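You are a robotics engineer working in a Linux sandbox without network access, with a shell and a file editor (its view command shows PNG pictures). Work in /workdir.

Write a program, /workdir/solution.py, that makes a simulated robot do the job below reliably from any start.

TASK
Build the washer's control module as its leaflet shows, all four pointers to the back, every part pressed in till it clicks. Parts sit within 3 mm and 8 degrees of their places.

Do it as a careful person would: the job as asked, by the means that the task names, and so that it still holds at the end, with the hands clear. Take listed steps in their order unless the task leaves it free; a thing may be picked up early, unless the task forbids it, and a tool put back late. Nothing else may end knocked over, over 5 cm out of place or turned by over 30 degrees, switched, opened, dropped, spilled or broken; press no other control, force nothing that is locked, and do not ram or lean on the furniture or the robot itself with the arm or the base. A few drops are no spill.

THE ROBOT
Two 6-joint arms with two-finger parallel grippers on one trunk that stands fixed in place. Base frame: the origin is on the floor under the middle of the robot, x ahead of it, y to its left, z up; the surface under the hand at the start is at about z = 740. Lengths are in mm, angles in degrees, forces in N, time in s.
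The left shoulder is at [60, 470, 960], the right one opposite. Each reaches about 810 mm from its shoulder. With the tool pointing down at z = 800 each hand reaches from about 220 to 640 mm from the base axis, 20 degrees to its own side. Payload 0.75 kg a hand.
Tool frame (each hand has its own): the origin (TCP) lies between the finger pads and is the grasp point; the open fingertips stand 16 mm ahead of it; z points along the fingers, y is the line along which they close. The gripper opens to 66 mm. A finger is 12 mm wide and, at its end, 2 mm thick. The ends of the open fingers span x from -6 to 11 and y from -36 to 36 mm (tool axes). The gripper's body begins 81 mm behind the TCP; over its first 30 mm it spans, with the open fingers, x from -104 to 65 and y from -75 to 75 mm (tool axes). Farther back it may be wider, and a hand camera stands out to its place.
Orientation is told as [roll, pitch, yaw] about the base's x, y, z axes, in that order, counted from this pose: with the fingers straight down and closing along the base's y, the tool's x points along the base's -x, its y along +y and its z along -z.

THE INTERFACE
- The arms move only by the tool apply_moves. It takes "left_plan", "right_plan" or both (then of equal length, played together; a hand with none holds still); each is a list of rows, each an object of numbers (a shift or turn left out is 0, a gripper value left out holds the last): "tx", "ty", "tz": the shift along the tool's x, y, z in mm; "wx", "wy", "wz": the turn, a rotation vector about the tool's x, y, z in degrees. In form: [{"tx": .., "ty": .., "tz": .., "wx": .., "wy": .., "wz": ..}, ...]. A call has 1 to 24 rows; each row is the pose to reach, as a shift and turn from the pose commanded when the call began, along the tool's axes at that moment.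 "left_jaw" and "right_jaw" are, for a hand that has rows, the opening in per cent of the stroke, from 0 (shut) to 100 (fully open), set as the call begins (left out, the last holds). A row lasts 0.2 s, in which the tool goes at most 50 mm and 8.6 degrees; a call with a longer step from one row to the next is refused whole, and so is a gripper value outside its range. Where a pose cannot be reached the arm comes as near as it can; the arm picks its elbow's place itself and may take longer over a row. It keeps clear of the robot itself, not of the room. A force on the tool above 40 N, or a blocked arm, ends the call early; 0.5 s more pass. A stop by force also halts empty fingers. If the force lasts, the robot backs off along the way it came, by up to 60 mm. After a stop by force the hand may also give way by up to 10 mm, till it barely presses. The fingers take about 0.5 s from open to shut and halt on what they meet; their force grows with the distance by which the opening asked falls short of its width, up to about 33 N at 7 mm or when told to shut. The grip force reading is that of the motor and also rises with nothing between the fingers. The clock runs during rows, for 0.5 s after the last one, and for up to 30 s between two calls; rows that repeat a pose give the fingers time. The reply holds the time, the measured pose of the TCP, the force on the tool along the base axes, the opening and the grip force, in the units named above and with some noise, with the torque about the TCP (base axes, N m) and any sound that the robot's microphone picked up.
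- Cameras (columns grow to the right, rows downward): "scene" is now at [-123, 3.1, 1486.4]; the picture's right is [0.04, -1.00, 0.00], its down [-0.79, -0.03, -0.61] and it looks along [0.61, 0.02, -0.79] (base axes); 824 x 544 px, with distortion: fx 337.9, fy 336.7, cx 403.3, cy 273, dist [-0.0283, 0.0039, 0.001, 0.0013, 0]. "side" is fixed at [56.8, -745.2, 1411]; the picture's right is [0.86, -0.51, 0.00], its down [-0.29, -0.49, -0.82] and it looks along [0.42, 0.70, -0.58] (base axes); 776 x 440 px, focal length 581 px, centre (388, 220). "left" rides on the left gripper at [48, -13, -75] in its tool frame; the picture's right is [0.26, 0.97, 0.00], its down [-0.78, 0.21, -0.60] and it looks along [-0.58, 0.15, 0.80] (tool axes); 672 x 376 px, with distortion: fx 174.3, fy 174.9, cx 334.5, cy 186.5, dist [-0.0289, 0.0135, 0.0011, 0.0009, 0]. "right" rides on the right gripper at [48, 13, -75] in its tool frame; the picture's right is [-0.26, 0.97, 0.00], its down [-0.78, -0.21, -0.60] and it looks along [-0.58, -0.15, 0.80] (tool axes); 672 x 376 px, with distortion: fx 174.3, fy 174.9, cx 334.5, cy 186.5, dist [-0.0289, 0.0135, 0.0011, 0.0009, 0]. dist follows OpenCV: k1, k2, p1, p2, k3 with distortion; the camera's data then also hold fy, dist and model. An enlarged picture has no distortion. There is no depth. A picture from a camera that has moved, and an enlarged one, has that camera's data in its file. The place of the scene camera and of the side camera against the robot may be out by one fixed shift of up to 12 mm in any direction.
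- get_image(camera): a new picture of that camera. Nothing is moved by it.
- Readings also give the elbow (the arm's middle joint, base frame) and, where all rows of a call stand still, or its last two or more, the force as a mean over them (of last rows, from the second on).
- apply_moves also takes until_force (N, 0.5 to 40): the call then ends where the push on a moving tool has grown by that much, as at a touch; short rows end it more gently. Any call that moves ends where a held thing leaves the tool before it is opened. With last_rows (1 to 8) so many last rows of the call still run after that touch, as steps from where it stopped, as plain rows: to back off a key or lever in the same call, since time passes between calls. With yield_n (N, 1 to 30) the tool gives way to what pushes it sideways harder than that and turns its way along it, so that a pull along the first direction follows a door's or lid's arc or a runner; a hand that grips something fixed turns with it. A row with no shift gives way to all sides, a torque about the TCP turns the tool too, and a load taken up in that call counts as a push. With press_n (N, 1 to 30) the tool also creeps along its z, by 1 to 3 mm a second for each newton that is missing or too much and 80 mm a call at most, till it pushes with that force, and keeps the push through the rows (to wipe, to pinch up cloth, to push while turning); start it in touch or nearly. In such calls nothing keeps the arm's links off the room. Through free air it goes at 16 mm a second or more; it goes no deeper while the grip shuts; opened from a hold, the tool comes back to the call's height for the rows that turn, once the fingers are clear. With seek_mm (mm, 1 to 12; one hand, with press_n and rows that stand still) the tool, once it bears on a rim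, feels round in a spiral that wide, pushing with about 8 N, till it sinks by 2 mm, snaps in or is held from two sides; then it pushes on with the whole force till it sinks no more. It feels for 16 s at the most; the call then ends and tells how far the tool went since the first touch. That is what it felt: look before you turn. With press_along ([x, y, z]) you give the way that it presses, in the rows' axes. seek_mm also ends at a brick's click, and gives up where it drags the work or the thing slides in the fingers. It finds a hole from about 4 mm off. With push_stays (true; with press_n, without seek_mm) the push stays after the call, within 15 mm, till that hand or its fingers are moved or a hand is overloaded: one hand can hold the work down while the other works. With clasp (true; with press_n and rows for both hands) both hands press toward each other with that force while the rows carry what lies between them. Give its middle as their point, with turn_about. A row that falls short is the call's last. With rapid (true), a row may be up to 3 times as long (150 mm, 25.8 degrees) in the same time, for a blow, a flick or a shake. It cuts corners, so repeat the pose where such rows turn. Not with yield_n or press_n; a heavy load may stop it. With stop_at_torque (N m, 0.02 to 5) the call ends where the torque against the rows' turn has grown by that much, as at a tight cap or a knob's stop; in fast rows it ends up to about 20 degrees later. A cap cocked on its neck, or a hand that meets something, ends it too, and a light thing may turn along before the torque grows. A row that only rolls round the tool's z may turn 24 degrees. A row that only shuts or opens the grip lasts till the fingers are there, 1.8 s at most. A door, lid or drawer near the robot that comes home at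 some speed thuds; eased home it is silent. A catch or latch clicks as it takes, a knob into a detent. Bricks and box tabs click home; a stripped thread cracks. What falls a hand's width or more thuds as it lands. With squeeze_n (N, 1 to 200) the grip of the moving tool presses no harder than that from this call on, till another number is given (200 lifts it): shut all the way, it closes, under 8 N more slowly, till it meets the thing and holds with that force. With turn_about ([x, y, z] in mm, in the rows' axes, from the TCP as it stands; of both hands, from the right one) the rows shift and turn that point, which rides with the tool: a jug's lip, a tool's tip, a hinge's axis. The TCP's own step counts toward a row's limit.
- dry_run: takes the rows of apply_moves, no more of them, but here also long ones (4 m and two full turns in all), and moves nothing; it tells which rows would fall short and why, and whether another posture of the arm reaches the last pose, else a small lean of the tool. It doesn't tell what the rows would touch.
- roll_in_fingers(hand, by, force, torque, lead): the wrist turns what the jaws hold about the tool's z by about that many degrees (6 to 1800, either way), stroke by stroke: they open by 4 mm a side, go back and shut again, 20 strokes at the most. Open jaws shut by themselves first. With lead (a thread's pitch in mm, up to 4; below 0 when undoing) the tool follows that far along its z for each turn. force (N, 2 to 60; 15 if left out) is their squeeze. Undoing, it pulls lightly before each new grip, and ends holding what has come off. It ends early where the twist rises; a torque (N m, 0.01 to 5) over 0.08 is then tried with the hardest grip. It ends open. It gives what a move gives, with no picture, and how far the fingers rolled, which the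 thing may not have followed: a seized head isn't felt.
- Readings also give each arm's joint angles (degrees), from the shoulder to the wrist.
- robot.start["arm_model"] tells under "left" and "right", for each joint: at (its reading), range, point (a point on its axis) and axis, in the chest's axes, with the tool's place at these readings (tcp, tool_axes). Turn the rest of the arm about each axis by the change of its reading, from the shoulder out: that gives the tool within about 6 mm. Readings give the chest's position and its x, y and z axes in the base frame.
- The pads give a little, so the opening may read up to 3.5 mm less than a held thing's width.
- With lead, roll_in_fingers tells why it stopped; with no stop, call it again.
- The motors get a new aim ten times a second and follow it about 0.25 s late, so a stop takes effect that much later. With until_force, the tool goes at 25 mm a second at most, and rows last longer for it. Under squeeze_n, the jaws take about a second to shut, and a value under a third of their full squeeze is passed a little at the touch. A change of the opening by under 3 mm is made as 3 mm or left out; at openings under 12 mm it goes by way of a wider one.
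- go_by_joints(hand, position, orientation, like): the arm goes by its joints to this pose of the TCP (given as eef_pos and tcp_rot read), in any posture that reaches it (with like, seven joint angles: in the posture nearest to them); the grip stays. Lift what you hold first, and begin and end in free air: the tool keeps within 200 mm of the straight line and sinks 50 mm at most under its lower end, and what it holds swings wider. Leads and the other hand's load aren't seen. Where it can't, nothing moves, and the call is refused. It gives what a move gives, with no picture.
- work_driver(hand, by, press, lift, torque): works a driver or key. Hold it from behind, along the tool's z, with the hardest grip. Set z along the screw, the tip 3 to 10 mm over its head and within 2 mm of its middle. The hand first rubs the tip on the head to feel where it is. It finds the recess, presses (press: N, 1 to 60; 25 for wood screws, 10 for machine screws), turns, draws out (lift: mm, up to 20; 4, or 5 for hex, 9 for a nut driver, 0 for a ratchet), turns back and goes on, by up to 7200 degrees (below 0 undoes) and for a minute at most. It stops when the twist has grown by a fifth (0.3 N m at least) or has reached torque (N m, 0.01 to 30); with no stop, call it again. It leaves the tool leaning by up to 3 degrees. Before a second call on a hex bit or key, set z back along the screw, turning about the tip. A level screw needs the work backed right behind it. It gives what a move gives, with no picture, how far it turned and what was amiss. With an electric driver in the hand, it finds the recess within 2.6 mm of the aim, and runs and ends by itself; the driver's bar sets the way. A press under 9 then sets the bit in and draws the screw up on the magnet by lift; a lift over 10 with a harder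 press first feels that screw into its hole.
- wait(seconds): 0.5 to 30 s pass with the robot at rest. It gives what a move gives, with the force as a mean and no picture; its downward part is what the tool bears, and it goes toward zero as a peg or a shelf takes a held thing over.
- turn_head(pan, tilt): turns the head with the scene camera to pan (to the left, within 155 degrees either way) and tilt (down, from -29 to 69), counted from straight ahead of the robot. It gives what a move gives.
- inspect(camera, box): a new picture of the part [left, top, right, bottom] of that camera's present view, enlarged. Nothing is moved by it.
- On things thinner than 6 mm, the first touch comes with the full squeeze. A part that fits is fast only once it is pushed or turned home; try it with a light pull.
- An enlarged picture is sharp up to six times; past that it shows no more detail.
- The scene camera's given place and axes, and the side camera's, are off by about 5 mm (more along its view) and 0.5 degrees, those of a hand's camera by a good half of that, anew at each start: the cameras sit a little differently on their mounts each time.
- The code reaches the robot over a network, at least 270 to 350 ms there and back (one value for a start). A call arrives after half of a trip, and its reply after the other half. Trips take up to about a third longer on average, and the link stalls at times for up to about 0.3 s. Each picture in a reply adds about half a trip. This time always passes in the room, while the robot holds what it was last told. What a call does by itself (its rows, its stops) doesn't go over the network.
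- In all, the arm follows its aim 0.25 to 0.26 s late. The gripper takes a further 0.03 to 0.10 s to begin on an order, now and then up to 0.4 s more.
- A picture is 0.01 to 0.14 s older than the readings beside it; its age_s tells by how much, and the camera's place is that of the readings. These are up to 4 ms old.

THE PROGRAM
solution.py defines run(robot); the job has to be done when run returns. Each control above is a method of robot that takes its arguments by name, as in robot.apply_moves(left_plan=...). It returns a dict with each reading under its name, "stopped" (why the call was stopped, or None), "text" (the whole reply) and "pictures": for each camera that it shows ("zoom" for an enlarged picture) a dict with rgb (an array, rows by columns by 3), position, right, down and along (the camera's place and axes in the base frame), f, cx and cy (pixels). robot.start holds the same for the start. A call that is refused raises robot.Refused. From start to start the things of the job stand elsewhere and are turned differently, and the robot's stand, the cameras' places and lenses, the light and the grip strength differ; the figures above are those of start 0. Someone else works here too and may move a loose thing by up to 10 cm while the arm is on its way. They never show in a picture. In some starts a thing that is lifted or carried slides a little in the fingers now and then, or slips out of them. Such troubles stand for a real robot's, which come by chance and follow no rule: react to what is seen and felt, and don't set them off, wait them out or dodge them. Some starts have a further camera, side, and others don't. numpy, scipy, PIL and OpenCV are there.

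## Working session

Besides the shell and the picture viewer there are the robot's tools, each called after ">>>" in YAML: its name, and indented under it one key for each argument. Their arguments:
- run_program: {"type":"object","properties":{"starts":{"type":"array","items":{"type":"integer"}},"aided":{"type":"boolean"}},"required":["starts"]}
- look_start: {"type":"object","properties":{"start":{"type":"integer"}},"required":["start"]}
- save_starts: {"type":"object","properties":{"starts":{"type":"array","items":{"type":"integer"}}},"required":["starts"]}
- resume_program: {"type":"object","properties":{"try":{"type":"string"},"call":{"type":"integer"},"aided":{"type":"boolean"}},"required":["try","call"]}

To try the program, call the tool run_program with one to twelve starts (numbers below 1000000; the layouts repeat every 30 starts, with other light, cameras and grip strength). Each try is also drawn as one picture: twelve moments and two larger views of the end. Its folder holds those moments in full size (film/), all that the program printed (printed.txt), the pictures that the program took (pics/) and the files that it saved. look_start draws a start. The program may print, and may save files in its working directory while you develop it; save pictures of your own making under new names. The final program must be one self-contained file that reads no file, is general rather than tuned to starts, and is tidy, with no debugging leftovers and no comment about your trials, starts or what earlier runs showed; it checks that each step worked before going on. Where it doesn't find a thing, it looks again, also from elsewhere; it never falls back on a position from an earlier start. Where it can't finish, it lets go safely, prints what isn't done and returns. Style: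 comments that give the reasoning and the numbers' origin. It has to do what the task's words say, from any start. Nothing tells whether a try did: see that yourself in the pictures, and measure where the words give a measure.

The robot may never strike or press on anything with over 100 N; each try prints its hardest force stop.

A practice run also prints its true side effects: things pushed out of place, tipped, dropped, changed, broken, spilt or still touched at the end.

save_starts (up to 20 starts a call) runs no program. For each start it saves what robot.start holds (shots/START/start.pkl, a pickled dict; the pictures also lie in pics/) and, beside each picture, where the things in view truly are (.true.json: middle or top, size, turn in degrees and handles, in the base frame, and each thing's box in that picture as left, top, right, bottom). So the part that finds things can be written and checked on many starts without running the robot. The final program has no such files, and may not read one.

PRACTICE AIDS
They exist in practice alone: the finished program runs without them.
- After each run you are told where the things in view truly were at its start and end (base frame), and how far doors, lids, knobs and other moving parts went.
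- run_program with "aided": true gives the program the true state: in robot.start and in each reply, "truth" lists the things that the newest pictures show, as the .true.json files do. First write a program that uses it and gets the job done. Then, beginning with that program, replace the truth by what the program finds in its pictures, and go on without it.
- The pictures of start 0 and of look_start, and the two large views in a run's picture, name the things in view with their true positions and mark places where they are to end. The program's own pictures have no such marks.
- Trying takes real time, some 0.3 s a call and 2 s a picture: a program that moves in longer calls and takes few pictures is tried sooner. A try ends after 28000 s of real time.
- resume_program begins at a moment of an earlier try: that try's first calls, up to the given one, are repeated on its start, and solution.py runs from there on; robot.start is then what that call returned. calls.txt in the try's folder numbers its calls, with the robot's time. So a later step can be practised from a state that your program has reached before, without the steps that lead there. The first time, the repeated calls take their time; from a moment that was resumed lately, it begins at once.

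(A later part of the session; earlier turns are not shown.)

```bash
cd /workdir; cat src/f_bench.py
```

```text
# ---------------------------------------------------------------------------------------------
# Finding the tray, and calibrating the arms on it.
# ---------------------------------------------------------------------------------------------

TABLE_HEIGHT = 740.0  # roughly, as the task gives it; the calibration measures the tray's own
SURVEYED = rectangle(-45, 0, 0, 470, 900)  # the tray and the table around it
STAGE = Shape().add(TRAY, np.eye(4))
for _name, _kind in CARRIERS.items():
    STAGE.add(_kind.shape, STAND_PLACES[_name])


def tool_pose(tip, azimuth=0.0, lean=0.0, roll=0.0):
    """The tool with its fingertips at a point, leaning from straight down toward an azimuth.

    At roll 0 the hand camera is on the low side of a leaning tool."""
    R = about(2, azimuth) @ about(1, -lean) @ TOOL_DOWN @ about(2, roll)
    return pose(R, np.asarray(tip, float) - R @ TIP)


def park_pose(arm):
    """Beside the tray, out of the scene camera's sight of it and out of the other arm's way."""
    return tool_pose(arm.shoulder + (270, -70 * arm.side, 30), -15 * arm.side)


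def plain_pixels(picture, points):
    """Where points lie in a camera's plain picture, with its distortion."""
    axes = np.array([picture["right"], picture["down"], picture["along"]])
    seen = (np.asarray(points, float) - picture["position"]) @ axes.T
    flat = seen[..., :2] / np.maximum(seen[..., 2:], 1.0)
    k1, k2 = picture["dist"][:2] if picture.get("dist") is not None else (0, 0)
    square = (flat ** 2).sum(-1, keepdims=True).clip(0, 4)
    return flat * (1 + k1 * square + k2 * square ** 2) * picture["f"] \
        + (picture["cx"], picture["cy"])


def mosaic(robot, picture, points):
    """One sharp view of the scene camera around some points, joined from enlarged pictures."""
    size = np.array(picture["rgb"].shape[1::-1])
    zoom = min(6.0, 2100 / picture["f"])  # about 0.45 mm to a pixel
    uv = plain_pixels(picture, points)
    low, high = uv.min(0).clip(0, size), uv.max(0).clip(0, size)
    tile = np.ceil(size / zoom)
    counts = np.ceil((high - low - 5) / (tile - 5)).clip(1).astype(int)
    starts = [np.linspace(low[k], high[k] - tile[k], counts[k]) if counts[k] > 1
              else np.array([(low[k] + high[k] - tile[k]) / 2]) for k in (0, 1)]
    tiles = []
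    for corner in itertools.product(*starts):
        corner = np.clip(np.round(corner), 0, size - tile)
        box = np.r_[corner, corner + tile].astype(int).tolist()
        tiles.append(robot.inspect(camera="scene", box=box)["pictures"]["zoom"])
    f = tiles[0]["f"]
    origins = np.array([-np.array([t["cx"], t["cy"]]) * f / t["f"] for t in tiles])
    centre = -origins.min(0).round()
    whole = tuple((origins.max(0) + centre + size).astype(int).tolist())
    rgb = np.zeros(whole[::-1] + (3,), np.uint8)
    for t, origin in zip(tiles, origins):
        M = np.c_[np.eye(2) * f / t["f"], origin + centre]
        cv2.warpAffine(np.ascontiguousarray(t["rgb"]), M, whole, rgb, cv2.INTER_LINEAR,
                       cv2.BORDER_TRANSPARENT)
    return View(dict(tiles[0], rgb=rgb, cx=centre[0], cy=centre[1]))


def find_mat(view):
    """The tray's rough pose: the large blue rectangle at the table's height, or None."""
    scale, origin = 4.0, np.array([100.0, -900.0])
    grid = np.stack(np.meshgrid(np.arange(250), np.arange(450), indexing="ij"), -1)
    level = TABLE_HEIGHT + MAT_HEIGHT
    uv = view.project(np.dstack([grid * scale + origin, np.full(grid.shape[:2], level)]))
    red, green, blue = np.moveaxis(view.colours(uv), -1, 0)
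    for blueness in (1.25, 1.15, 1.35, 1.05):  # the light's colour varies; the wood is under 0.8
        mask = (blue > blueness * red) & (green > red) & view.inside(uv)
        mask = cv2.morphologyEx(mask.astype(np.uint8), cv2.MORPH_OPEN, np.ones((3, 3), np.uint8))
        count, labels, stats, _ = cv2.connectedComponentsWithStats(mask)
        for label in 1 + np.flatnonzero(stats[1:, cv2.CC_STAT_AREA] > 3000):
            cells = np.argwhere(labels == label) * scale + origin
            middle, sides, angle = cv2.minAreaRect(cells.astype(np.float32))
            if np.abs(np.sort(sides) - (MAT_BACK - MAT_FRONT, 2 * MAT_SIDE)).max() < 50:
                yaw = (angle + (90 if sides[0] > sides[1] else 0) + 90) % 180 - 90
                return shift(*middle, level) @ spin(yaw) @ shift(-(MAT_BACK + MAT_FRONT) / 2)
    return None


def refit(views, shape, T, spread, covers=(), enough=0.88, hop=3.5):
    """Fits a shape, then hops aside: a fit may have settled on the next edge of several alike."""
    best = fit(views, shape, T, spread, covers, (10, 8, 6, 4, 3, 2, 1.5))
    for _ in range(3):
        if best[1] > enough:
            break
        hops = [fit(views, shape, best[0] @ shift(way * hop), spread, covers, (6, 4, 3, 2, 1.5), T)
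                for way in (EX, -EX, EY, -EY, EZ, -EZ)]
        better = max(hops, key=lambda result: result[1])
        if better[1] < best[1] + 0.01:
            break
        best = better
    return best


def search(view, shape, T, reach, spread, covers=(), turns=(-4, -2, 0, 2, 4), depths=(0,)):
    """Fits a shape whose pose may be out by reach pixels, and by some turns and depths."""
    sight = unit(T[:3, 3] - view.T[:3, 3])
    guesses = [shift(sight * depth) @ T @ spin(turn) for turn in turns for depth in depths]
    fits = [fit([view], shape, guess, spread, covers, (10, 8, 6, 4, 3, 2))
            for guess in [T] + [found for _, found in slide(view, shape, guesses, reach, covers, 4)[:3]]]
    return refit([view], shape, max(fits, key=lambda result: result[1])[0], spread, covers)


# Views for the calibration: a point of the tray (its y counts toward the arm's own side), and the
# tool's azimuth (counted inward), lean and roll. They span the postures that the job uses.
CALIBRATION_VIEWS = (((-20, 170), 20, 20, 0), ((-40, 170), 30, 0, 90), ((-70, 230), -60, 35, 0),
                     ((-70, 240), 110, 40, 0), ((-50, 90), 45, 40, 0), ((-10, 100), 0, 42, 180),
                     ((-30, 50), 80, 30, 180), ((-50, 220), 40, 5, -90))


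def calibration_pose(arm, tray, height, target, azimuth, lean, roll):
    """A reachable pose whose camera looks past the fingers at the target, or as near as may be."""
    point = apply(tray, (target[0], -arm.side * target[1], 0))
    R = tool_pose((0, 0, 0), arm.side * azimuth, lean, arm.side * roll)[:3, :3]
    for pull in np.arange(0, 300, 15.0):
        aim = point + pull * unit((arm.shoulder + (330, 150 * arm.side, 0) - point) * (1, 1, 0))
        for gap in np.arange(150, 400, 10.0):
            T = pose(R, aim - R @ (arm.camera[:3, 3] + gap * unit((-0.2, 0, 1))))
            if apply(T, hand_points(66))[:, 2].min() > height:
                break
        if arm.strain(T) < 3:
            return T, aim
    return None


def sighting(view, tray, found, doubt):
    """What a fit of the tray tells: the read joint angles, the camera's pose, and its weights."""
    seen = inverse(view.T) @ found
    carry = np.kron(np.eye(2), seen[:3, :3])  # from the tray's axes to the camera's
    carry[:3, 3:] = np.cross(seen[:3, 3], seen[:3, :3].T).T * np.pi / 180
    doubt = 4 * carry @ doubt @ carry.T + np.diag([0.3, 0.3, 0.3, 0.08, 0.08, 0.08]) ** 2
    return view.read, tray @ inverse(seen), np.linalg.inv(np.linalg.cholesky(doubt))


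def solve_calibration(arm, sightings):
    """Finds the joints' offsets, the camera's mount and the stand that explain the sightings.

    Returns by how much each is missed, in mm and degrees."""
    # The task tells of 2 to 6 degrees at the hand, of some 3 mm and 0.3 degrees at its camera, and
    # of up to 12 mm for the scene camera, by which the tray was placed.
    doubt = np.array([3, 3, 3, 3, 3, 3, 3, 3, 3, 0.4, 0.4, 0.4, 12, 12, 12, 0.3, 0.3])

    def misses(x):
        arm.offsets, arm.mount = x[:6], nudge(x[6:12])
        arm.base = shift(arm.shoulder) @ nudge(np.r_[x[12:], 0]) @ shift(-arm.shoulder)
        return np.array([motion_of(inverse(arm.eye(read)) @ eye) for read, eye, _ in sightings])

    def weighed(x):
        return np.r_[np.concatenate([s[2] @ miss for s, miss in zip(sightings, misses(x))]),
                     x / doubt]

    x = least_squares(weighed, np.zeros(17), x_scale=doubt, loss="soft_l1").x
    return misses(least_squares(weighed, x, x_scale=doubt, loss="cauchy", f_scale=2.0).x)


def calibrate(arm, tray, stage):
    """Shows the tray to the hand's camera from several sides, and fits the arm's errors to that."""
    views, sightings = [], []
    for target in CALIBRATION_VIEWS:
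        rough = len(sightings) < 3  # until then the hand may be 30 mm from where it is read
        height = tray[2, 3] + (90 if rough else 60)
        found = calibration_pose(arm, tray, height, *target)
        if found is None:
            continue
        arm.travel(found[0], height + 10)
        view = arm.look(found[1], 200)
        views.append(view)
        T, share, doubt = search(view, stage, tray, 120 if rough else 40, (10, 10, 10, 3, 3, 3),
                                 (), (-3, 0, 3), (-12, 0, 12) if rough else (0,))
        if share > 0.6:
            sightings.append(sighting(view, tray, T, doubt))
            solve_calibration(arm, sightings)
    # A fit may have gone astray while little was known; now each starts from what all agree on.
    for _ in range(2):
        sightings = []
        for view in views:
            arm.locate(view)
            T, share, doubt = fit([view], stage, tray, (4, 4, 4, 1, 1, 1))
            if share > 0.7:
                sightings.append(sighting(view, tray, T, doubt))
        if len(sightings) < 5:
            return False
        misses = solve_calibration(arm, sightings)
    arm.white = white_of(views, tray)
    print(arm.name, len(sightings), np.linalg.norm(misses[:, :3], axis=1).round(1))  # DEV
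    return np.median(np.linalg.norm(misses[:, :3], axis=1)) < 1.5
```

```bash
cd /workdir; cat src/g_parts.py
```

```text
# ---------------------------------------------------------------------------------------------
# The relief of all that stands on the table.
# ---------------------------------------------------------------------------------------------

class Relief:
    """Heights in cells of 1 mm. The hand comes down from above, so they tell all it can meet."""

    ORIGIN, SIZE = np.array([200, -640]), (720, 1280)

    def __init__(self, z):
        self.z = np.full(self.SIZE, z, np.float32)  # a level, or another relief's heights

    def add(self, shape, T):
        for corners, planes, _ in shape.solids:
            corners, normals = apply(T, corners), planes[:, :3] @ T[:3, :3].T
            low = np.floor(corners[:, :2].min(0) - self.ORIGIN).astype(int).clip(0, self.SIZE)
            high = np.ceil(corners[:, :2].max(0) - self.ORIGIN + 1).astype(int).clip(0, self.SIZE)
            x = np.arange(low[0], high[0])[:, None] + self.ORIGIN[0] - T[0, 3]
            y = np.arange(low[1], high[1])[None, :] + self.ORIGIN[1] - T[1, 3]
            top, bottom = corners[:, 2].max(), corners[:, 2].min()
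            for (nx, ny, nz), offset in zip(normals, planes[:, 3]):
                # Upright faces count as very steep; 0.3 mm more keeps thin pins from dropping out.
                z = T[2, 3] - (nx * x + ny * y + offset - 0.3 * (1 - abs(nz))) \
                    / (nz if abs(nz) > 1e-3 else 1e-3)
                top, bottom = (top, np.maximum(bottom, z)) if nz < -1e-3 \
                    else (np.minimum(top, z), bottom)
            window = self.z[low[0]:high[0], low[1]:high[1]]
            np.maximum(window, np.where(top >= bottom, top, 0), out=window, casting="unsafe")
        return self

    def grown(self, margin):
        disc = cv2.getStructuringElement(cv2.MORPH_ELLIPSE, (2 * margin + 1,) * 2)
        return Relief(cv2.dilate(self.z, disc))

    def under(self, points):
        i = np.rint(points[..., 0] - self.ORIGIN[0]).astype(int).clip(0, self.SIZE[0] - 1)
        j = np.rint(points[..., 1] - self.ORIGIN[1]).astype(int).clip(0, self.SIZE[1] - 1)
        return self.z[i, j]

    def gap(self, points):
        """How far a set of points, or each of several sets, could sink."""
        return (points[..., 2] - self.under(points)).min(-1)


# ---------------------------------------------------------------------------------------------
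# Finding loose parts: by colour, then by silhouette, then by edges.
# ---------------------------------------------------------------------------------------------

# Colours against white, measured in pictures: the mean and the spread of log(red / green),
# log(blue / green) and log(brightness).
COLOURS = {"mat": ((-0.22, 0.12, -0.4), (0.05, 0.04, 0.4)),
           "wood": ((0.16, -0.26, -0.25), (0.05, 0.06, 0.35)),
           "black": ((-0.03, 0.05, -1.6), (0.13, 0.12, 0.33)),
           "blue": ((-0.56, 0.57, -0.5), (0.15, 0.10, 0.45)),
           "red": ((0.85, -0.06, -0.55), (0.22, 0.08, 0.55)),
           "orange": ((0.46, -0.68, -0.3), (0.08, 0.16, 0.5)),
           "yellow": ((0.11, -0.77, -0.25), (0.06, 0.18, 0.4)),
           "green": ((-0.66, -0.45, -0.6), (0.16, 0.14, 0.45)),
           "cream": ((0.015, -0.12, -0.25), (0.03, 0.04, 0.45)),
           "white": ((-0.015, 0.015, -0.15), (0.035, 0.03, 0.35)),
           "brass": ((0.02, -0.33, -1.1), (0.12, 0.16, 0.4))}
MAT_COLOUR = np.array([0.505, 0.635, 0.725])  # the steadiest measure of a camera's white
NAMES = list(COLOURS) + ["grey"]
FLOOR, HIDDEN = 100, 101  # more values of a backdrop than the colours' numbers
GRAIN = 0.6               # mm to a pixel while silhouettes are compared


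def colour_shares(rgb, white):
    """For each colour, how likely each pixel has it."""
    level = np.log(rgb.astype(np.float32) / np.float32(white) + 0.04)
    features = (level[..., 0] - level[..., 1], level[..., 2] - level[..., 1], level.max(-1))
    odds = {}
    for name, (means, spreads) in COLOURS.items():
        square = sum(((f - m) / s) ** 2 for f, m, s in zip(features, means, spreads))
        odds[name] = (1 + square / 8) ** -5.5 / float(np.prod(spreads))  # a bell with wide skirts
    total = sum(odds.values()) + 0.3
    return {name: odd / total for name, odd in odds.items()}


def white_of(views, tray):
    """How white looks to a camera, from the mat in its pictures."""
    grid = apply(tray, [(x, y, 0) for x in range(-200, 90, 8) for y in range(-340, 340, 8)])
    seen = []
    for view in views:
        uv = view.project(grid)
        seen.append(view.colours(uv[view.inside(uv) & (apply(inverse(view.T), grid)[:, 2] > 0)]))
    rgb = np.vstack(seen)[:, 0]
    return np.median(rgb[(rgb[:, 2] > 1.15 * rgb[:, 0]) & (rgb[:, 1] > 60)], 0) / MAT_COLOUR


def backdrop(view, things):
    """The depths and the colours' numbers that the known things, as (shape, pose), would show."""
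    depth = np.full((view.height, view.width), 1e5, np.float32)
    labels = np.full(depth.shape, FLOOR, np.uint8)
    for shape, T in things:
        view.cast(shape, T, depth, labels, lambda c: FLOOR if c == "mat" else NAMES.index(c))
    for shape, T, _ in view.covers:
        view.cast(shape, T, depth, labels, lambda c: HIDDEN)
    labels[view.rgb.max(2) == 0] = HIDDEN  # outside the picture
    return depth, labels


def near_mask(mask, reach):
    return cv2.dilate(mask.astype(np.uint8), np.ones((2 * reach + 1,) * 2, np.uint8)) > 0


class Spot:
    """The surroundings of a point in one view, ready to be compared with poses of a part."""

    def __init__(self, view, point, things, size=76.0):
        self.view = view.facing(point, size, GRAIN)
        coarse = np.linalg.norm(point - view.T[:3, 3]) / view.f > 0.3
        self.sharp = view.facing(point, size, 0.3 if coarse else 0.2)
        self.shares = colour_shares(self.view.rgb, view.white)
        self.depth, self.behind = backdrop(self.view, things)
        self.maps = {}

    def evidence(self, kind):
        """One layer for each of the kind's colours: from 1 where it shows to -1 where it does not.

        It is near 0 where something else may stand before the part, or would look the same."""
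        if kind.name not in self.maps:
            shares, layers = self.shares, []
            hidden = near_mask(self.behind == HIDDEN, 2)
            floor = shares["mat"] + shares["wood"]
            against = np.where(near_mask(self.behind != FLOOR, 1), 0.3, 0.4 + 0.6 * floor)
            for colour in kind.colours:
                p = shares[colour]
                if colour == "brass":  # pins are thin and take on their surroundings' colour
                    p = np.maximum(p, 0.6 * (1 - floor - shares[kind.colour]).clip(0))
                elif colour == kind.colour:  # across print and highlights
                    p = cv2.morphologyEx(p, cv2.MORPH_CLOSE, np.ones((5, 5), np.uint8))
                same = near_mask(self.behind == NAMES.index(colour), 2)
                layer = np.where(hidden, 0, np.where(same, 0.5 * (p - 0.5).clip(None, 0),
                                                     p - (1 - p) * against))
                # Pins and marks are small but tell which way the part lies: they count more. What
                # the body earns where they are is theirs too, so that they are not a loss.
                layers.append(1.5 * layer + layers[0].clip(0) if layers else layer)
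            self.maps[kind.name] = np.dstack(layers).astype(np.float32)
        return self.maps[kind.name]

    def gain(self, kind, T):
        """The area, in square mm, that a pose explains less that which speaks against it."""
        image = np.zeros(self.behind.shape, np.uint8)
        self.view.cast(kind.shape, T, self.depth + 0.5, image, lambda c: 1 + kind.colours.index(c))
        evidence = self.evidence(kind)
        around = near_mask(image, 5) & ~near_mask(image, 2)  # the colour should end with the part
        return GRAIN ** 2 * (sum(evidence[image == k + 1, k].sum() for k in range(len(kind.colours)))
                             - 0.6 * evidence[around, 0].clip(0).sum())

    def slide(self, kind, T, reach):
        """Slides a rough drawing of a pose across the picture: the best gain, its middle's ray."""
        image = np.zeros(self.behind.shape, np.uint8)
        height = apply(inverse(T), self.view.T[:3, 3])[2]
        for corners, _, colour in sorted(kind.shape.solids,  # they are stacked along Z
                                         key=lambda solid: -abs(height - solid[0][:, 2].mean())):
            self.view.paint(image, apply(T, corners), 1 + kind.colours.index(colour))
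        u, v, width, height = cv2.boundingRect(image)
        if not width:
            return -np.inf, None
        left, top = max(u - reach, 0), max(v - reach, 0)
        drawing = image[v:v + height, u:u + width, None] == 1 + np.arange(len(kind.colours))
        gains = cv2.matchTemplate(
            self.evidence(kind)[top:v + height + reach, left:u + width + reach],
            drawing.astype(np.float32), cv2.TM_CCORR)
        _, gain, _, (du, dv) = cv2.minMaxLoc(gains)
        middle = self.view.project(apply(T, kind.middle)) + (left + du - u, top + dv - v)
        return gain * GRAIN ** 2, self.view.rays(middle)


def any_turns(count):
    """Evenly spread orientations, by the super-Fibonacci spiral."""
    s = np.arange(count) + 0.5
    r, a, b = np.sqrt(s / count), 2 * np.pi * s / np.sqrt(2), 2 * np.pi * s / 1.533751168755
    rest = np.sqrt(1 - r ** 2)
    turns = Rotation.from_quat(np.c_[r * np.sin(a), r * np.cos(a), rest * np.sin(b),
                                     rest * np.cos(b)]).as_matrix()
    return turns


def landings(kind, R, eye, ray, relief):
    """The poses, with the part's middle on a ray, in which it just touches what is below."""
    turned = pose(R) @ shift(-kind.middle)
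    heights = np.arange(TABLE_HEIGHT + 75, TABLE_HEIGHT, -0.5)
    middles = eye + ray * ((heights - eye[2]) / min(ray[2], -0.1))[:, None]
    gaps = relief.gap(apply(turned, kind.probes) + middles[:, None])
    touching = np.flatnonzero((gaps[:-1] > 0) & (gaps[1:] <= 0))
    return [shift(middles[k] - EZ * max(gaps[k + 1], -0.5) * (gaps[k] < 1) + ray * 0.3) @ turned
            for k in touching]


def judge(kind, T, spots, spread, covers):
    """Fits a pose by its edges. Returns its worth (square mm explained, on average) and the pose."""
    T, share, _ = fit([spot.sharp for spot in spots], kind.shape, T, spread, covers, (5, 3, 2))
    gain = np.mean([spot.gain(kind, T) for spot in spots])
    return gain + 0.7 * kind.area * (share - 0.7), T


def spread_for(T, across, up, tilt, yaw):
    """A covariance that is given in the base's axes, in those of a pose."""
    carry = np.kron(np.eye(2), T[:3, :3].T)
    return carry @ np.diag(np.array([across, across, up, tilt, tilt, yaw]) ** 2) @ carry.T


def best_pose(kind, spots, point, relief, covers, anyhow=False, reach=16):
    """Looks for a part near a point: resting on a face or, with anyhow, leaning in any way."""
    spot, eye = spots[0], spots[0].view.T[:3, 3]
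    if anyhow:
        turns = [R for R in any_turns(500 if kind.round else 1400) if kind.round or R[2, 0] > 0]
    else:
        turns = [about(2, yaw) @ rest[:3, :3] for k, rest in enumerate(kind.rests)
                 for yaw in np.arange(0, 180 if abs(rest[2, 2]) > 0.99 and not kind.round else 360,
                                      12.0 if k == 0 or not kind.round else 45.0)]
    slid = [(*spot.slide(kind, pose(R, point) @ shift(-kind.middle), int(reach / GRAIN)), R)
            for R in turns]
    slid.sort(key=lambda item: -item[0])
    found, tried = [], []
    for gain, ray, R in slid[:60]:
        if len(tried) == (10 if anyhow else 5) or gain < max(0.7 * slid[0][0], 0.1 * kind.area):
            break
        if any(np.trace(R.T @ other) > 2.87 for other in tried):  # within 20 degrees
            continue
        tried.append(R)
        for T in landings(kind, R, eye, ray, relief):
            if anyhow:
                found.append(judge(kind, T, spots, spread_for(T, 3, 1.5, 12, 12), covers))
            elif relief.under(apply(T, kind.middle)) > apply(T, kind.probes)[:, 2].min() - 1.5:
                found.append(judge(kind, T, spots, spread_for(T, 2.5, 0.3, 0.7, 8), covers))
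    return max(found, key=lambda item: item[0], default=(-np.inf, None))


# ---------------------------------------------------------------------------------------------
# The bench: where everything is believed to be.
# ---------------------------------------------------------------------------------------------

LEAFLET_X = 165.0  # the leaflet leans back from a foot that is 50 mm or more behind the mat
NEEDED = collections.Counter(name for name, _, _ in itertools.chain(*STEPS))


class Part:
    def __init__(self, kind, T, worth=1.0):
        self.kind, self.worth = kind, worth  # worth: about 1 for a part in plain sight
        self.holder, self.own = None, T      # what it has been put into, and its pose on that
        self.clicked = False
        self.failed = []  # the (arm, tool pose) with which it could not be picked up

    @property
    def T(self):
        return self.own if self.holder is None else self.holder.T @ self.own

    @property
    def middle(self):
        return apply(self.T, self.kind.middle)

    @property
    def root(self):
        return self if self.holder is None else self.holder.root

    def lie_flat(self, T):
        """Takes over the place and the yaw of a pose for itself and all that it is built into."""
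        root = self.root
        moved = T @ inverse(self.T) @ root.own
        upright = T[:3, 3] - spin(heading(moved[:3, 0]))[:3, :3] @ (inverse(root.own) @ self.T)[:3, 3]
        root.own = shift(upright[0], upright[1], root.own[2, 3]) @ spin(heading(moved[:3, 0]))

    def alike(self, T):
        """Of a pose and its half turn, if that is as good, the one nearer to the present pose."""
        if self.kind.pins and (self.T[:3, :2] * T[:3, :2]).sum() < 0:
            return T @ spin(180)
        return T


class Bench:
    def __init__(self, tray):
        self.tray, self.level = tray, tray[2, 3]
        self.carriers = {name: Part(kind, tray @ STAND_PLACES[name])
                         for name, kind in CARRIERS.items()}
        self.stand = Part(Kind("tray", TRAY, [((0, 0, 0), (0, 0, 0))], 0.0), tray)
        self.limit = tray[0, 3] + LEAFLET_X
        self.parts = []
        self.ground = Relief(self.level - MAT_HEIGHT).add(TRAY, tray)
        self.scene = None

    def things(self, *without):
        """All that is known, as (shape, pose), but for some parts or carriers."""
        return [(part.kind.shape, part.T) for part in
                [self.stand, *self.carriers.values(), *self.parts] if part not in without]

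    def relief(self, *without):
        relief = Relief(self.ground.z)
        for shape, T in self.things(self.stand, *without):
            relief.add(shape, T)
        return relief

    def clearance(self, points, relief=None, above=1.0):
        """How far points are from all that stands on the mat, and from the mat's edge."""
        z = (relief or self.ground).z - self.level
        free = ((z < above) & (z > -3)).astype(np.uint8)
        return Relief(cv2.distanceTransform(free, cv2.DIST_L2, 5)).under(points)

    def covers(self, view, point, *without, reach=45.0):
        """The solids that may stand between a camera and what is near a point."""
        sight, shape = unit(view.T[:3, 3] - point), Shape()
        for thing, T in self.things(*without):
            for solid in thing.solids:
                corners = apply(T, solid[0]) - point
                radius = np.linalg.norm(np.ptp(corners, axis=0)) / 2
                middle = corners.mean(0)
                if np.linalg.norm(middle - sight * max(middle @ sight, 0)) < radius + reach:
                    single = Shape()
                    single.solids = [solid]
                    shape.add(single, T)
        return [(shape, np.eye(4), 0.0)]

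    def identify(self, kinds, views, point, *without, guess=None, relief=None):
        """The part, of one of some kinds, that best explains what views show near a point."""
        things, relief = self.things(*without), relief or self.relief(*without)
        spots = [Spot(view, point, things) for view in views]
        covers = self.covers(views[0], point, *without)
        found = []
        for kind in kinds:
            found.append((*best_pose(kind, spots, point, relief, covers), kind))
            for top, _ in NESTS if kind.pins else ():
                T = self.tray @ shift(top)
                if np.linalg.norm(T[:2, 3] - point[:2]) < 25:
                    found.append((*judge(kind, T, spots, (1.5, 2, 0.5, 2, 2, 8), covers), kind))
        if guess is not None:
            kind, T = guess.kind, guess.T
            worth, T = judge(kind, T, spots, spread_for(T, 1.5, 0.5, 2, 4), covers)
            found.append((worth + 0.02 * kind.area, T, kind))
        worth, T, kind = max(found, key=lambda item: item[0])
        if 0.05 * kind.area < worth < 0.85 * kind.area:
            for kind in kinds:  # leaning on something is rare: it has to explain clearly more
                worth, T = best_pose(kind, spots, point, relief, covers, anyhow=True)
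                found.append((worth - 0.08 * kind.area, T, kind))
        worth, T, kind = max(found, key=lambda item: item[0])
        return Part(kind, T, worth / kind.area)

    def loose(self, name=None):
        return [part for part in self.parts if part.holder is None and name in (None, part.kind.name)]

    def missing(self):
        return NEEDED - collections.Counter(part.kind.name for part in self.parts)

    def patches(self, view, colours):
        """Patches of some colours that nothing known explains, largest first: (colour, point)."""
        gap = np.linalg.norm(view.T[:3, 3] - view.on_level(
            np.array([view.width, view.height]) / 2, self.level))
        small = view.scaled(min(gap / view.f / 0.9, 1))  # about 0.9 mm to a pixel
        shares, behind = colour_shares(small.rgb, view.white), backdrop(small, self.things())[1]
        found = []
        for colour in colours:
            mask = (shares[colour] > 0.5) & ~near_mask(behind == NAMES.index(colour), 3) \
                & ~near_mask(behind == HIDDEN, 4)
            if colour == "black":  # shadows lie along and under things
                mask &= (shares[colour] > 0.9) & ~near_mask(behind != FLOOR, 4)
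            mask = cv2.morphologyEx(mask.astype(np.uint8), cv2.MORPH_OPEN, np.ones((4, 4), np.uint8))
            count, _, stats, middles = cv2.connectedComponentsWithStats(mask)
            for area, uv in zip(stats[1:, cv2.CC_STAT_AREA], middles[1:]):
                point = small.on_level(uv, self.level + 8)
                x, y, _ = apply(inverse(self.tray), point)
                if 25 < area < 6000 and -262 < x < 230 and abs(y) < 480 \
                        and self.ground.under(point) < self.level + 25:
                    found.append((area, colour, point))
        return [item[1:] for item in sorted(found, key=lambda item: -item[0])]

    def built(self, holder, *without):
        """A carrier's shape with all that has been put into it, and those parts."""
        shape, parts = Shape().add(holder.kind.shape, np.eye(4)), []
        for part in [*self.carriers.values(), *self.parts]:
            if part.holder is holder and part not in without:
                inner, more = self.built(part, *without)
                shape.add(inner, part.own, 0.5)
                parts += [part, *more]
        return shape, parts

    def review(self, view, held=None):
        """Follows the carriers to where a view shows them, and forgets parts that it doesn't."""
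        for carrier in self.carriers.values():
            if carrier.holder is None and carrier is not held:
                self.follow(carrier, view)
        for part in self.loose():
            if part is not held:
                spot = Spot(view, part.middle, self.things(part))
                worth, T = judge(part.kind, part.T, [spot], spread_for(part.T, 1.5, 0.5, 1.5, 4),
                                 self.covers(view, part.middle, part))
                if worth < 0.3 * part.kind.area:
                    print("forgets", part.kind.name, worth / part.kind.area)  # DEV
                    self.parts.remove(part)

    def follow(self, carrier, view):
        shape, spread = self.built(carrier)[0], (3, 3, 0.5, 0.4, 0.4, 2)
        T, share, _ = refit([view], shape, carrier.T, spread, enough=0.8)
        if share < 0.75:  # someone has moved it, perhaps off its stand
            small = view.scaled(0.4)
            low = shift(0, 0, self.level - apply(carrier.T, shape.corners)[:, 2].min())
            guesses = [drop @ carrier.T @ spin(turn) for turn in range(-90, 91, 3)
                       for drop in (np.eye(4), low)]
            for _, guess in slide(small, shape, guesses, 150, stride=2)[:6]:
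                eye, level = view.T[:3, 3], min(
                    (carrier.T[2, 3], (low @ carrier.T)[2, 3]), key=lambda z: abs(z - guess[2, 3]))
                for z in {level, carrier.T[2, 3], (low @ carrier.T)[2, 3]}:
                    place = eye + (guess[:3, 3] - eye) * (z - eye[2]) / (guess[2, 3] - eye[2])
                    found = refit([view], shape, shift(place) @ spin(heading(guess[:3, 0])),
                                  (5, 5, 0.7, 1, 1, 4), enough=0.8)
                    if found[1] > share + 0.02:
                        T, share = found[:2]
            if share > 0.7:
                carrier.own = T
        print("follows %s %.2f" % (carrier.kind.name, share), motion_of(inverse(carrier.T) @ T))  # DEV
        if share > 0.7:
            carrier.lie_flat(T)

    def discover(self, view, least=0.4):
        """Adds the missing parts that a view shows."""
        for _ in range(3):  # parts that touch make one patch: each round takes one of them
            missing, relief = self.missing(), self.relief()
            kinds = [KINDS[name] for name in missing]
            found = [self.identify([kind for kind in kinds if kind.colour == colour], [view], point,
                                   relief=relief)
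                     for colour, point in self.patches(view, {kind.colour for kind in kinds})]
            count = len(self.parts)
            for part in sorted(found, key=lambda part: -part.worth * part.kind.area ** 0.3):
                if part.worth > least and self.missing()[part.kind.name] and all(
                        np.linalg.norm(np.cross(other.middle - part.middle,
                                                unit(part.middle - view.T[:3, 3]))) > 10
                        for other in self.parts):
                    self.parts.append(part)
            if count == len(self.parts) or not self.missing():
                return
```

```bash
cd /workdir; cat src/h_plan.py
```

```text
# ---------------------------------------------------------------------------------------------
# Planning: which arm takes a part how, and where it is set down on the way if one grasp won't do.
# Costs are in one unit throughout; a whole extra move costs MOVE_COST.
# ---------------------------------------------------------------------------------------------

MOVE_COST = 7.0
NARROW, WIDE = 1.6, 4.0  # the air beside each finger in a tight place, and where there is room
KEY_POINTS = np.r_[np.flatnonzero(HAND_POINTS[:, 2] == TIP[2])[::3],
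                   np.flatnonzero(HAND_SIDES == 0)[::7]]
FINGERS = HAND_SIDES != 0


class Room:
    """A relief with safety margins: small for the fingers, larger for the hand's body."""

    def __init__(self, relief, limit=np.inf):
        self.relief = relief
        self.tight, self.easy, self.body = (relief.grown(margin) for margin in (1, 2, 7))
        self.body.z[np.arange(Relief.SIZE[0]) + Relief.ORIGIN[0] > limit] = 2000


class Grasps:
    """Ways to hold a thing: the tool's poses in its axes, the widths, and how poor each hold is."""

    def __init__(self, poses, widths, costs):
        self.poses, self.widths, self.costs = (np.array(a, float) for a in (poses, widths, costs))

    def only(self, index):
        return Grasps(self.poses[index], self.widths[index], self.costs[index])

    def points(self, tools, index, air, which=np.s_[:]):
        """The hand's points at some of the grasps, with air beside each finger."""
        spread = (self.widths[index, None] / 2 + air) * HAND_SIDES[which]
        return HAND_POINTS[which] @ np.swapaxes(tools[index, :3, :3], 1, 2) \
            + tools[index, None, :3, 3] + spread[..., None] * tools[index, None, :3, 1]

    def crowding(self, T, room, wanted=True):
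        """What each grasp on the thing at pose T costs for lack of room; infinite if it hits."""
        tools = T @ self.poses
        costs = np.full(len(tools), np.inf)
        live = np.flatnonzero((tools[:, 2, 2] < -0.5) & (np.abs(tools[:, 2, 1]) < 0.6) & wanted)
        live = live[room.relief.gap(self.points(tools, live, NARROW, KEY_POINTS)) > 0]
        tight = room.tight.gap(self.points(tools, live, NARROW, FINGERS))
        easy = room.easy.gap(self.points(tools, live, WIDE, FINGERS))
        body = room.body.gap(self.points(tools, live, 0, ~FINGERS))
        cost = 0.4 * (3 - easy).clip(0, 4) + 1.0 * (2 - tight).clip(0, 2) \
            + 0.25 * (12 - body).clip(0) + 3 * (1 + tools[live, 2, 2])
        costs[live] = np.where((tight > 0.4) & (body > 3), cost, np.inf)
        return costs

    def prices(self, arms, T, room):
        """What it costs each arm to use each grasp on the thing at pose T; infinite if it can't."""
        tools = T @ self.poses
        down = np.flatnonzero(tools[:, 2, 2] < -0.5)
        strain = np.full((len(arms), len(tools)), np.inf)
        strain[:, down] = [(arm.strain(tools[down]) + arm.strain(shift(0, 0, 70) @ tools[down])) / 2
                           for arm in arms]
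        return strain + self.crowding(T, room, np.isfinite(strain).any(0))


def side_grasps(kind, middle, size):
    """The fingers touch with their last few millimetres, so these must lie well on the faces."""
    edge, pad = np.linspace(-0.5, 0.5, 9) * TIP_WIDTH, np.arange(12)
    leans = np.r_[np.arange(0, 60, 7.5), np.arange(60, 180, 45 if kind.round else 15)] \
        if kind.name in KINDS else np.arange(0, 56, 5)
    for azimuth in range(0, 180, 20 if kind.round else 90):
        length, width = size[:2] if azimuth < 90 else size[1::-1]
        back = 0 if kind.round else np.clip(length / 2 - 3.5, 0, 3)
        ups = np.unique(np.round(np.linspace(0, 1, 3) * max(size[2] / 2 - 3.5, 0)))
        for lean, u, z in itertools.product(np.union1d(leans, -leans), {-back, 0, back}, ups):
            c, s = np.cos(np.radians(lean)), np.sin(np.radians(lean))
            if u * s > 0.3 * back:  # off the middle only toward the hand
                continue
            z = z if abs(lean) <= 90 else -z
            inset = np.minimum(length / 2 - np.abs(u + edge * c), size[2] / 2 - np.abs(z + edge * s))
            held = np.mean((inset / 3.5).clip(0, 1))
            # The deeper the fingers go, the more of their pads bears on the faces.
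            deep = np.mean((np.abs(u - pad * s) < length / 2) & (np.abs(z + pad * c) < size[2] / 2))
            tip = middle + about(2, azimuth) @ (u, 0, z)
            # A board that is held far from its middle droops; a clip's plate is thin.
            cost = 5 * (1 - held) + 1.5 * (1 - deep) + np.linalg.norm(middle[:2]) / 25 \
                + 4 * (kind.name == "clip" and middle[2] < 3)
            for roll in (0, 180) if held > 0.55 and deep > 0.28 else ():
                yield tool_pose(tip, azimuth, lean, roll), width, cost


def end_grasps(kind):
    """Grasps between a plug's top and the tips of its blades: poor, but they reach where a plug
    that lies across the arm's way can't be taken by its sides."""
    length = kind.height + kind.pins
    axes = shift(0, 0, length / 2 - kind.pins) @ pose(about(0, 90))
    for lean, depth, aside, roll in itertools.product(range(0, 360, 15), (0, 3), (-1.5, 1.5),
                                                      (0, 180)):
        yield axes @ tool_pose((0, 0, 0), 0, lean, roll) @ shift(aside, 0, depth), length, 9 - depth / 2


@functools.lru_cache(None)
def grasps_of(kind):
    found = [grasp for handle in kind.handles for grasp in side_grasps(kind, *handle)]
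    every = Grasps(*zip(*found, *(end_grasps(kind) if kind.pins else ())))
    near = FINGERS & (HAND_POINTS[:, 2] > -10)
    index = np.arange(len(every.poses))
    for air in (1.0, WIDE):  # the fingers must miss the rest of the thing
        index = index[~np.concatenate(
            [kind.shape.holds(every.points(every.poses, chunk, air, near), 0.8).any(1)
             for chunk in np.array_split(index, len(index) // 200 + 1)])]
    return every.only(index)


class Target:
    """A pose to bring a part to. Into a seat or a nest of a holder it has to be threaded."""

    def __init__(self, T, holder=None, seat=None):
        self.T, self.holder, self.seat = T, holder, seat

    def turned(self, turn):
        return Target(self.T @ turn, self.holder, self.holder and self.seat @ turn)


class Stations:
    """The poses on a grid over the mat, and in the nests, in which a kind of part can wait."""

    def __init__(self, kind, arms, bench):
        self.targets, self.extra, self.kind, self.arms = [], [], kind, arms
        self.floor = Room(Relief(bench.level))
        spots = apply(bench.tray, [(x, y, 0) for x in range(-195, 80, 38)
                                   for y in range(-315, 316, 45)])
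        spots = spots[bench.clearance(spots) > 18]
        self.groups = []  # the stations of a group differ in nothing but place and yaw
        for k, rest in enumerate(kind.rests if kind.name in KINDS else ()):
            if rest[2, 2] > -0.5:
                poses = [kind.resting(k, yaw, x, y, bench.level)
                         for x, y, _ in spots for yaw in range(0, 360, 45)]
                self.groups.append(np.arange(len(poses)) + len(self.targets))
                self.targets += map(Target, poses)
                # A knob may roll, and a clip rocks on the end of its plate.
                self.extra += [6 if k and (kind.round or kind.name == "clip") else 0] * len(poses)
        self.flat = len(self.targets)
        for (top, pitch), turn in itertools.product(NESTS, kind.turns):
            if kind.pins and kind.pitch <= pitch < kind.pitch + 3:
                seat = shift(top) @ turn
                self.groups.append(np.array([len(self.targets)]))
                self.targets.append(Target(bench.tray @ seat, bench.stand, seat))
                self.extra.append(3)
        self.poses = np.array([target.T for target in self.targets]).reshape(-1, 4, 4)
        self.table = self.prices(grasps_of(kind))

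    def prices(self, grasps):
        """As Grasps.prices for every station, but as if nothing stood near."""
        table = np.full((len(self.targets), len(self.arms), len(grasps.poses)), np.inf, np.float32)
        for group in self.groups:
            crowding = grasps.crowding(self.poses[group[0]], self.floor)
            for k in np.flatnonzero(np.isfinite(crowding)):
                tools = self.poses[group] @ grasps.poses[k]
                for a, arm in enumerate(self.arms):
                    near = np.linalg.norm(tools[:, :3, 3] - HAND * tools[:, :3, 2] - arm.shoulder,
                                          axis=1) < UPPER_ARM + FOREARM
                    table[group[near], a, k] = arm.strain(tools[near]) + crowding[k]
        return table


Move = collections.namedtuple("Move", "cost arm grasp width target")


class Route:
    """The cheapest ways for a part to one of some goals, directly or by way of stations."""

    def __init__(self, job, part, goals, reserved=None):
        """reserved is a relief of what has to stay free. With it the first move is to a station."""
        self.job, self.part, self.goals, self.reserved = job, part, goals, reserved
        self.arms, self.grasps = job.arms, grasps_of(part.kind)
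        self.room = Room(job.bench.relief(part), job.bench.limit)
        self.ends = self.at_goals(self.grasps)
        self.stations = None

    def at_goals(self, grasps):
        return np.array([grasps.prices(self.arms, goal.T, self.room) for goal in self.goals])

    def open_stations(self):
        self.stations = stations = self.job.stations(self.part.kind)
        self.table = stations.table.copy()
        bench, kind = self.job.bench, self.part.kind
        spots = stations.poses[:, :3, :3] @ kind.middle + stations.poses[:, :3, 3]
        relief = self.room.relief if self.reserved is None \
            else Relief(np.maximum(self.room.relief.z, self.reserved.z))
        air = bench.clearance(spots, relief) - kind.radius
        # A nest is free if nothing stands higher than itself within the part's own width.
        air[stations.flat:] = 20 + bench.clearance(spots[stations.flat:], relief, 10.5) - kind.radius
        self.extra = np.where(air > 10, stations.extra + (30 - air).clip(0) / 10, np.inf)
        self.extra[stations.flat:][air[stations.flat:] < 20] = np.inf

    def worth(self, finish, which=np.s_[:]):
        """What it costs to set the part down at stations, and to finish from there."""
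        leave = (self.table[which] + np.float32(finish + self.grasps.costs)).min((-2, -1))
        if self.reserved is not None:  # out of the way matters even if no way onward is known yet
            leave = np.minimum(leave, 30)
        return np.float32(MOVE_COST + self.extra[which] + leave)

    def finish(self):
        """What it costs to finish with each arm and grasp, over two more stations at the most."""
        finish = self.ends.min(0)
        for _ in range(2):
            finish = np.minimum(finish, (self.table + self.worth(finish)[:, None, None]).min(0))
        return finish

    def best(self, hold=None):
        """The next move, or None. If the part is in a hand, the move goes on from that hold."""
        move = min((self.best_as(turn, hold) for turn in self.part.kind.turns),
                   key=lambda move: move.cost)
        return move if np.isfinite(move.cost) else None

    def best_as(self, turn, hold):
        """The best move if the part is taken to be turned about its Z, which makes no odds."""
        if hold is None:
            grasps, ends, T = self.grasps, self.ends, self.part.T @ turn
            start = grasps.prices(self.arms, T, self.room) + grasps.costs
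            for arm, tool in self.part.failed:  # what has failed before is likely to fail again
                alike = np.einsum("kij,ij->k", (T @ grasps.poses)[:, :3, :3], tool[:3, :3])
                start[self.arms.index(arm), alike > 2.85] += 4
        else:
            grasps = Grasps([turn @ hold.grasp], [hold.width], [0])
            start = np.array([[0 if arm is hold.arm else np.inf] for arm in self.arms])
            ends = self.at_goals(grasps)

        def cheapest(totals, target):
            a, k = np.unravel_index(totals.argmin(), totals.shape)
            return Move(totals[a, k], self.arms[a], turn @ grasps.poses[k], grasps.widths[k],
                        target.turned(turn))

        move = min((cheapest(start + end + (0 if self.reserved is None else np.inf), goal)
                    for end, goal in zip(ends, self.goals)), key=lambda move: move.cost)
        if move.cost > MOVE_COST + 2 and np.isfinite(start).any() and self.part.kind.name in KINDS:
            if self.stations is None:
                self.open_stations()
            first = self.table if hold is None else self.stations.prices(grasps)
            finish = self.finish()
            hopes = (start + first).min((1, 2)) + self.worth(finish)
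            # The table knows no neighbours, so the most hopeful stations are priced anew.
            for t in np.argsort(hopes)[:30]:
                if not hopes[t] < move.cost - 0.7:
                    break
                target = self.stations.targets[t]
                self.table[t] = self.grasps.prices(self.arms, target.T, self.room)
                there = self.table[t] if hold is None \
                    else grasps.prices(self.arms, target.T, self.room)
                move = min(move, cheapest(start + there + self.worth(finish, t), target),
                           key=lambda move: move.cost)
        return move
```

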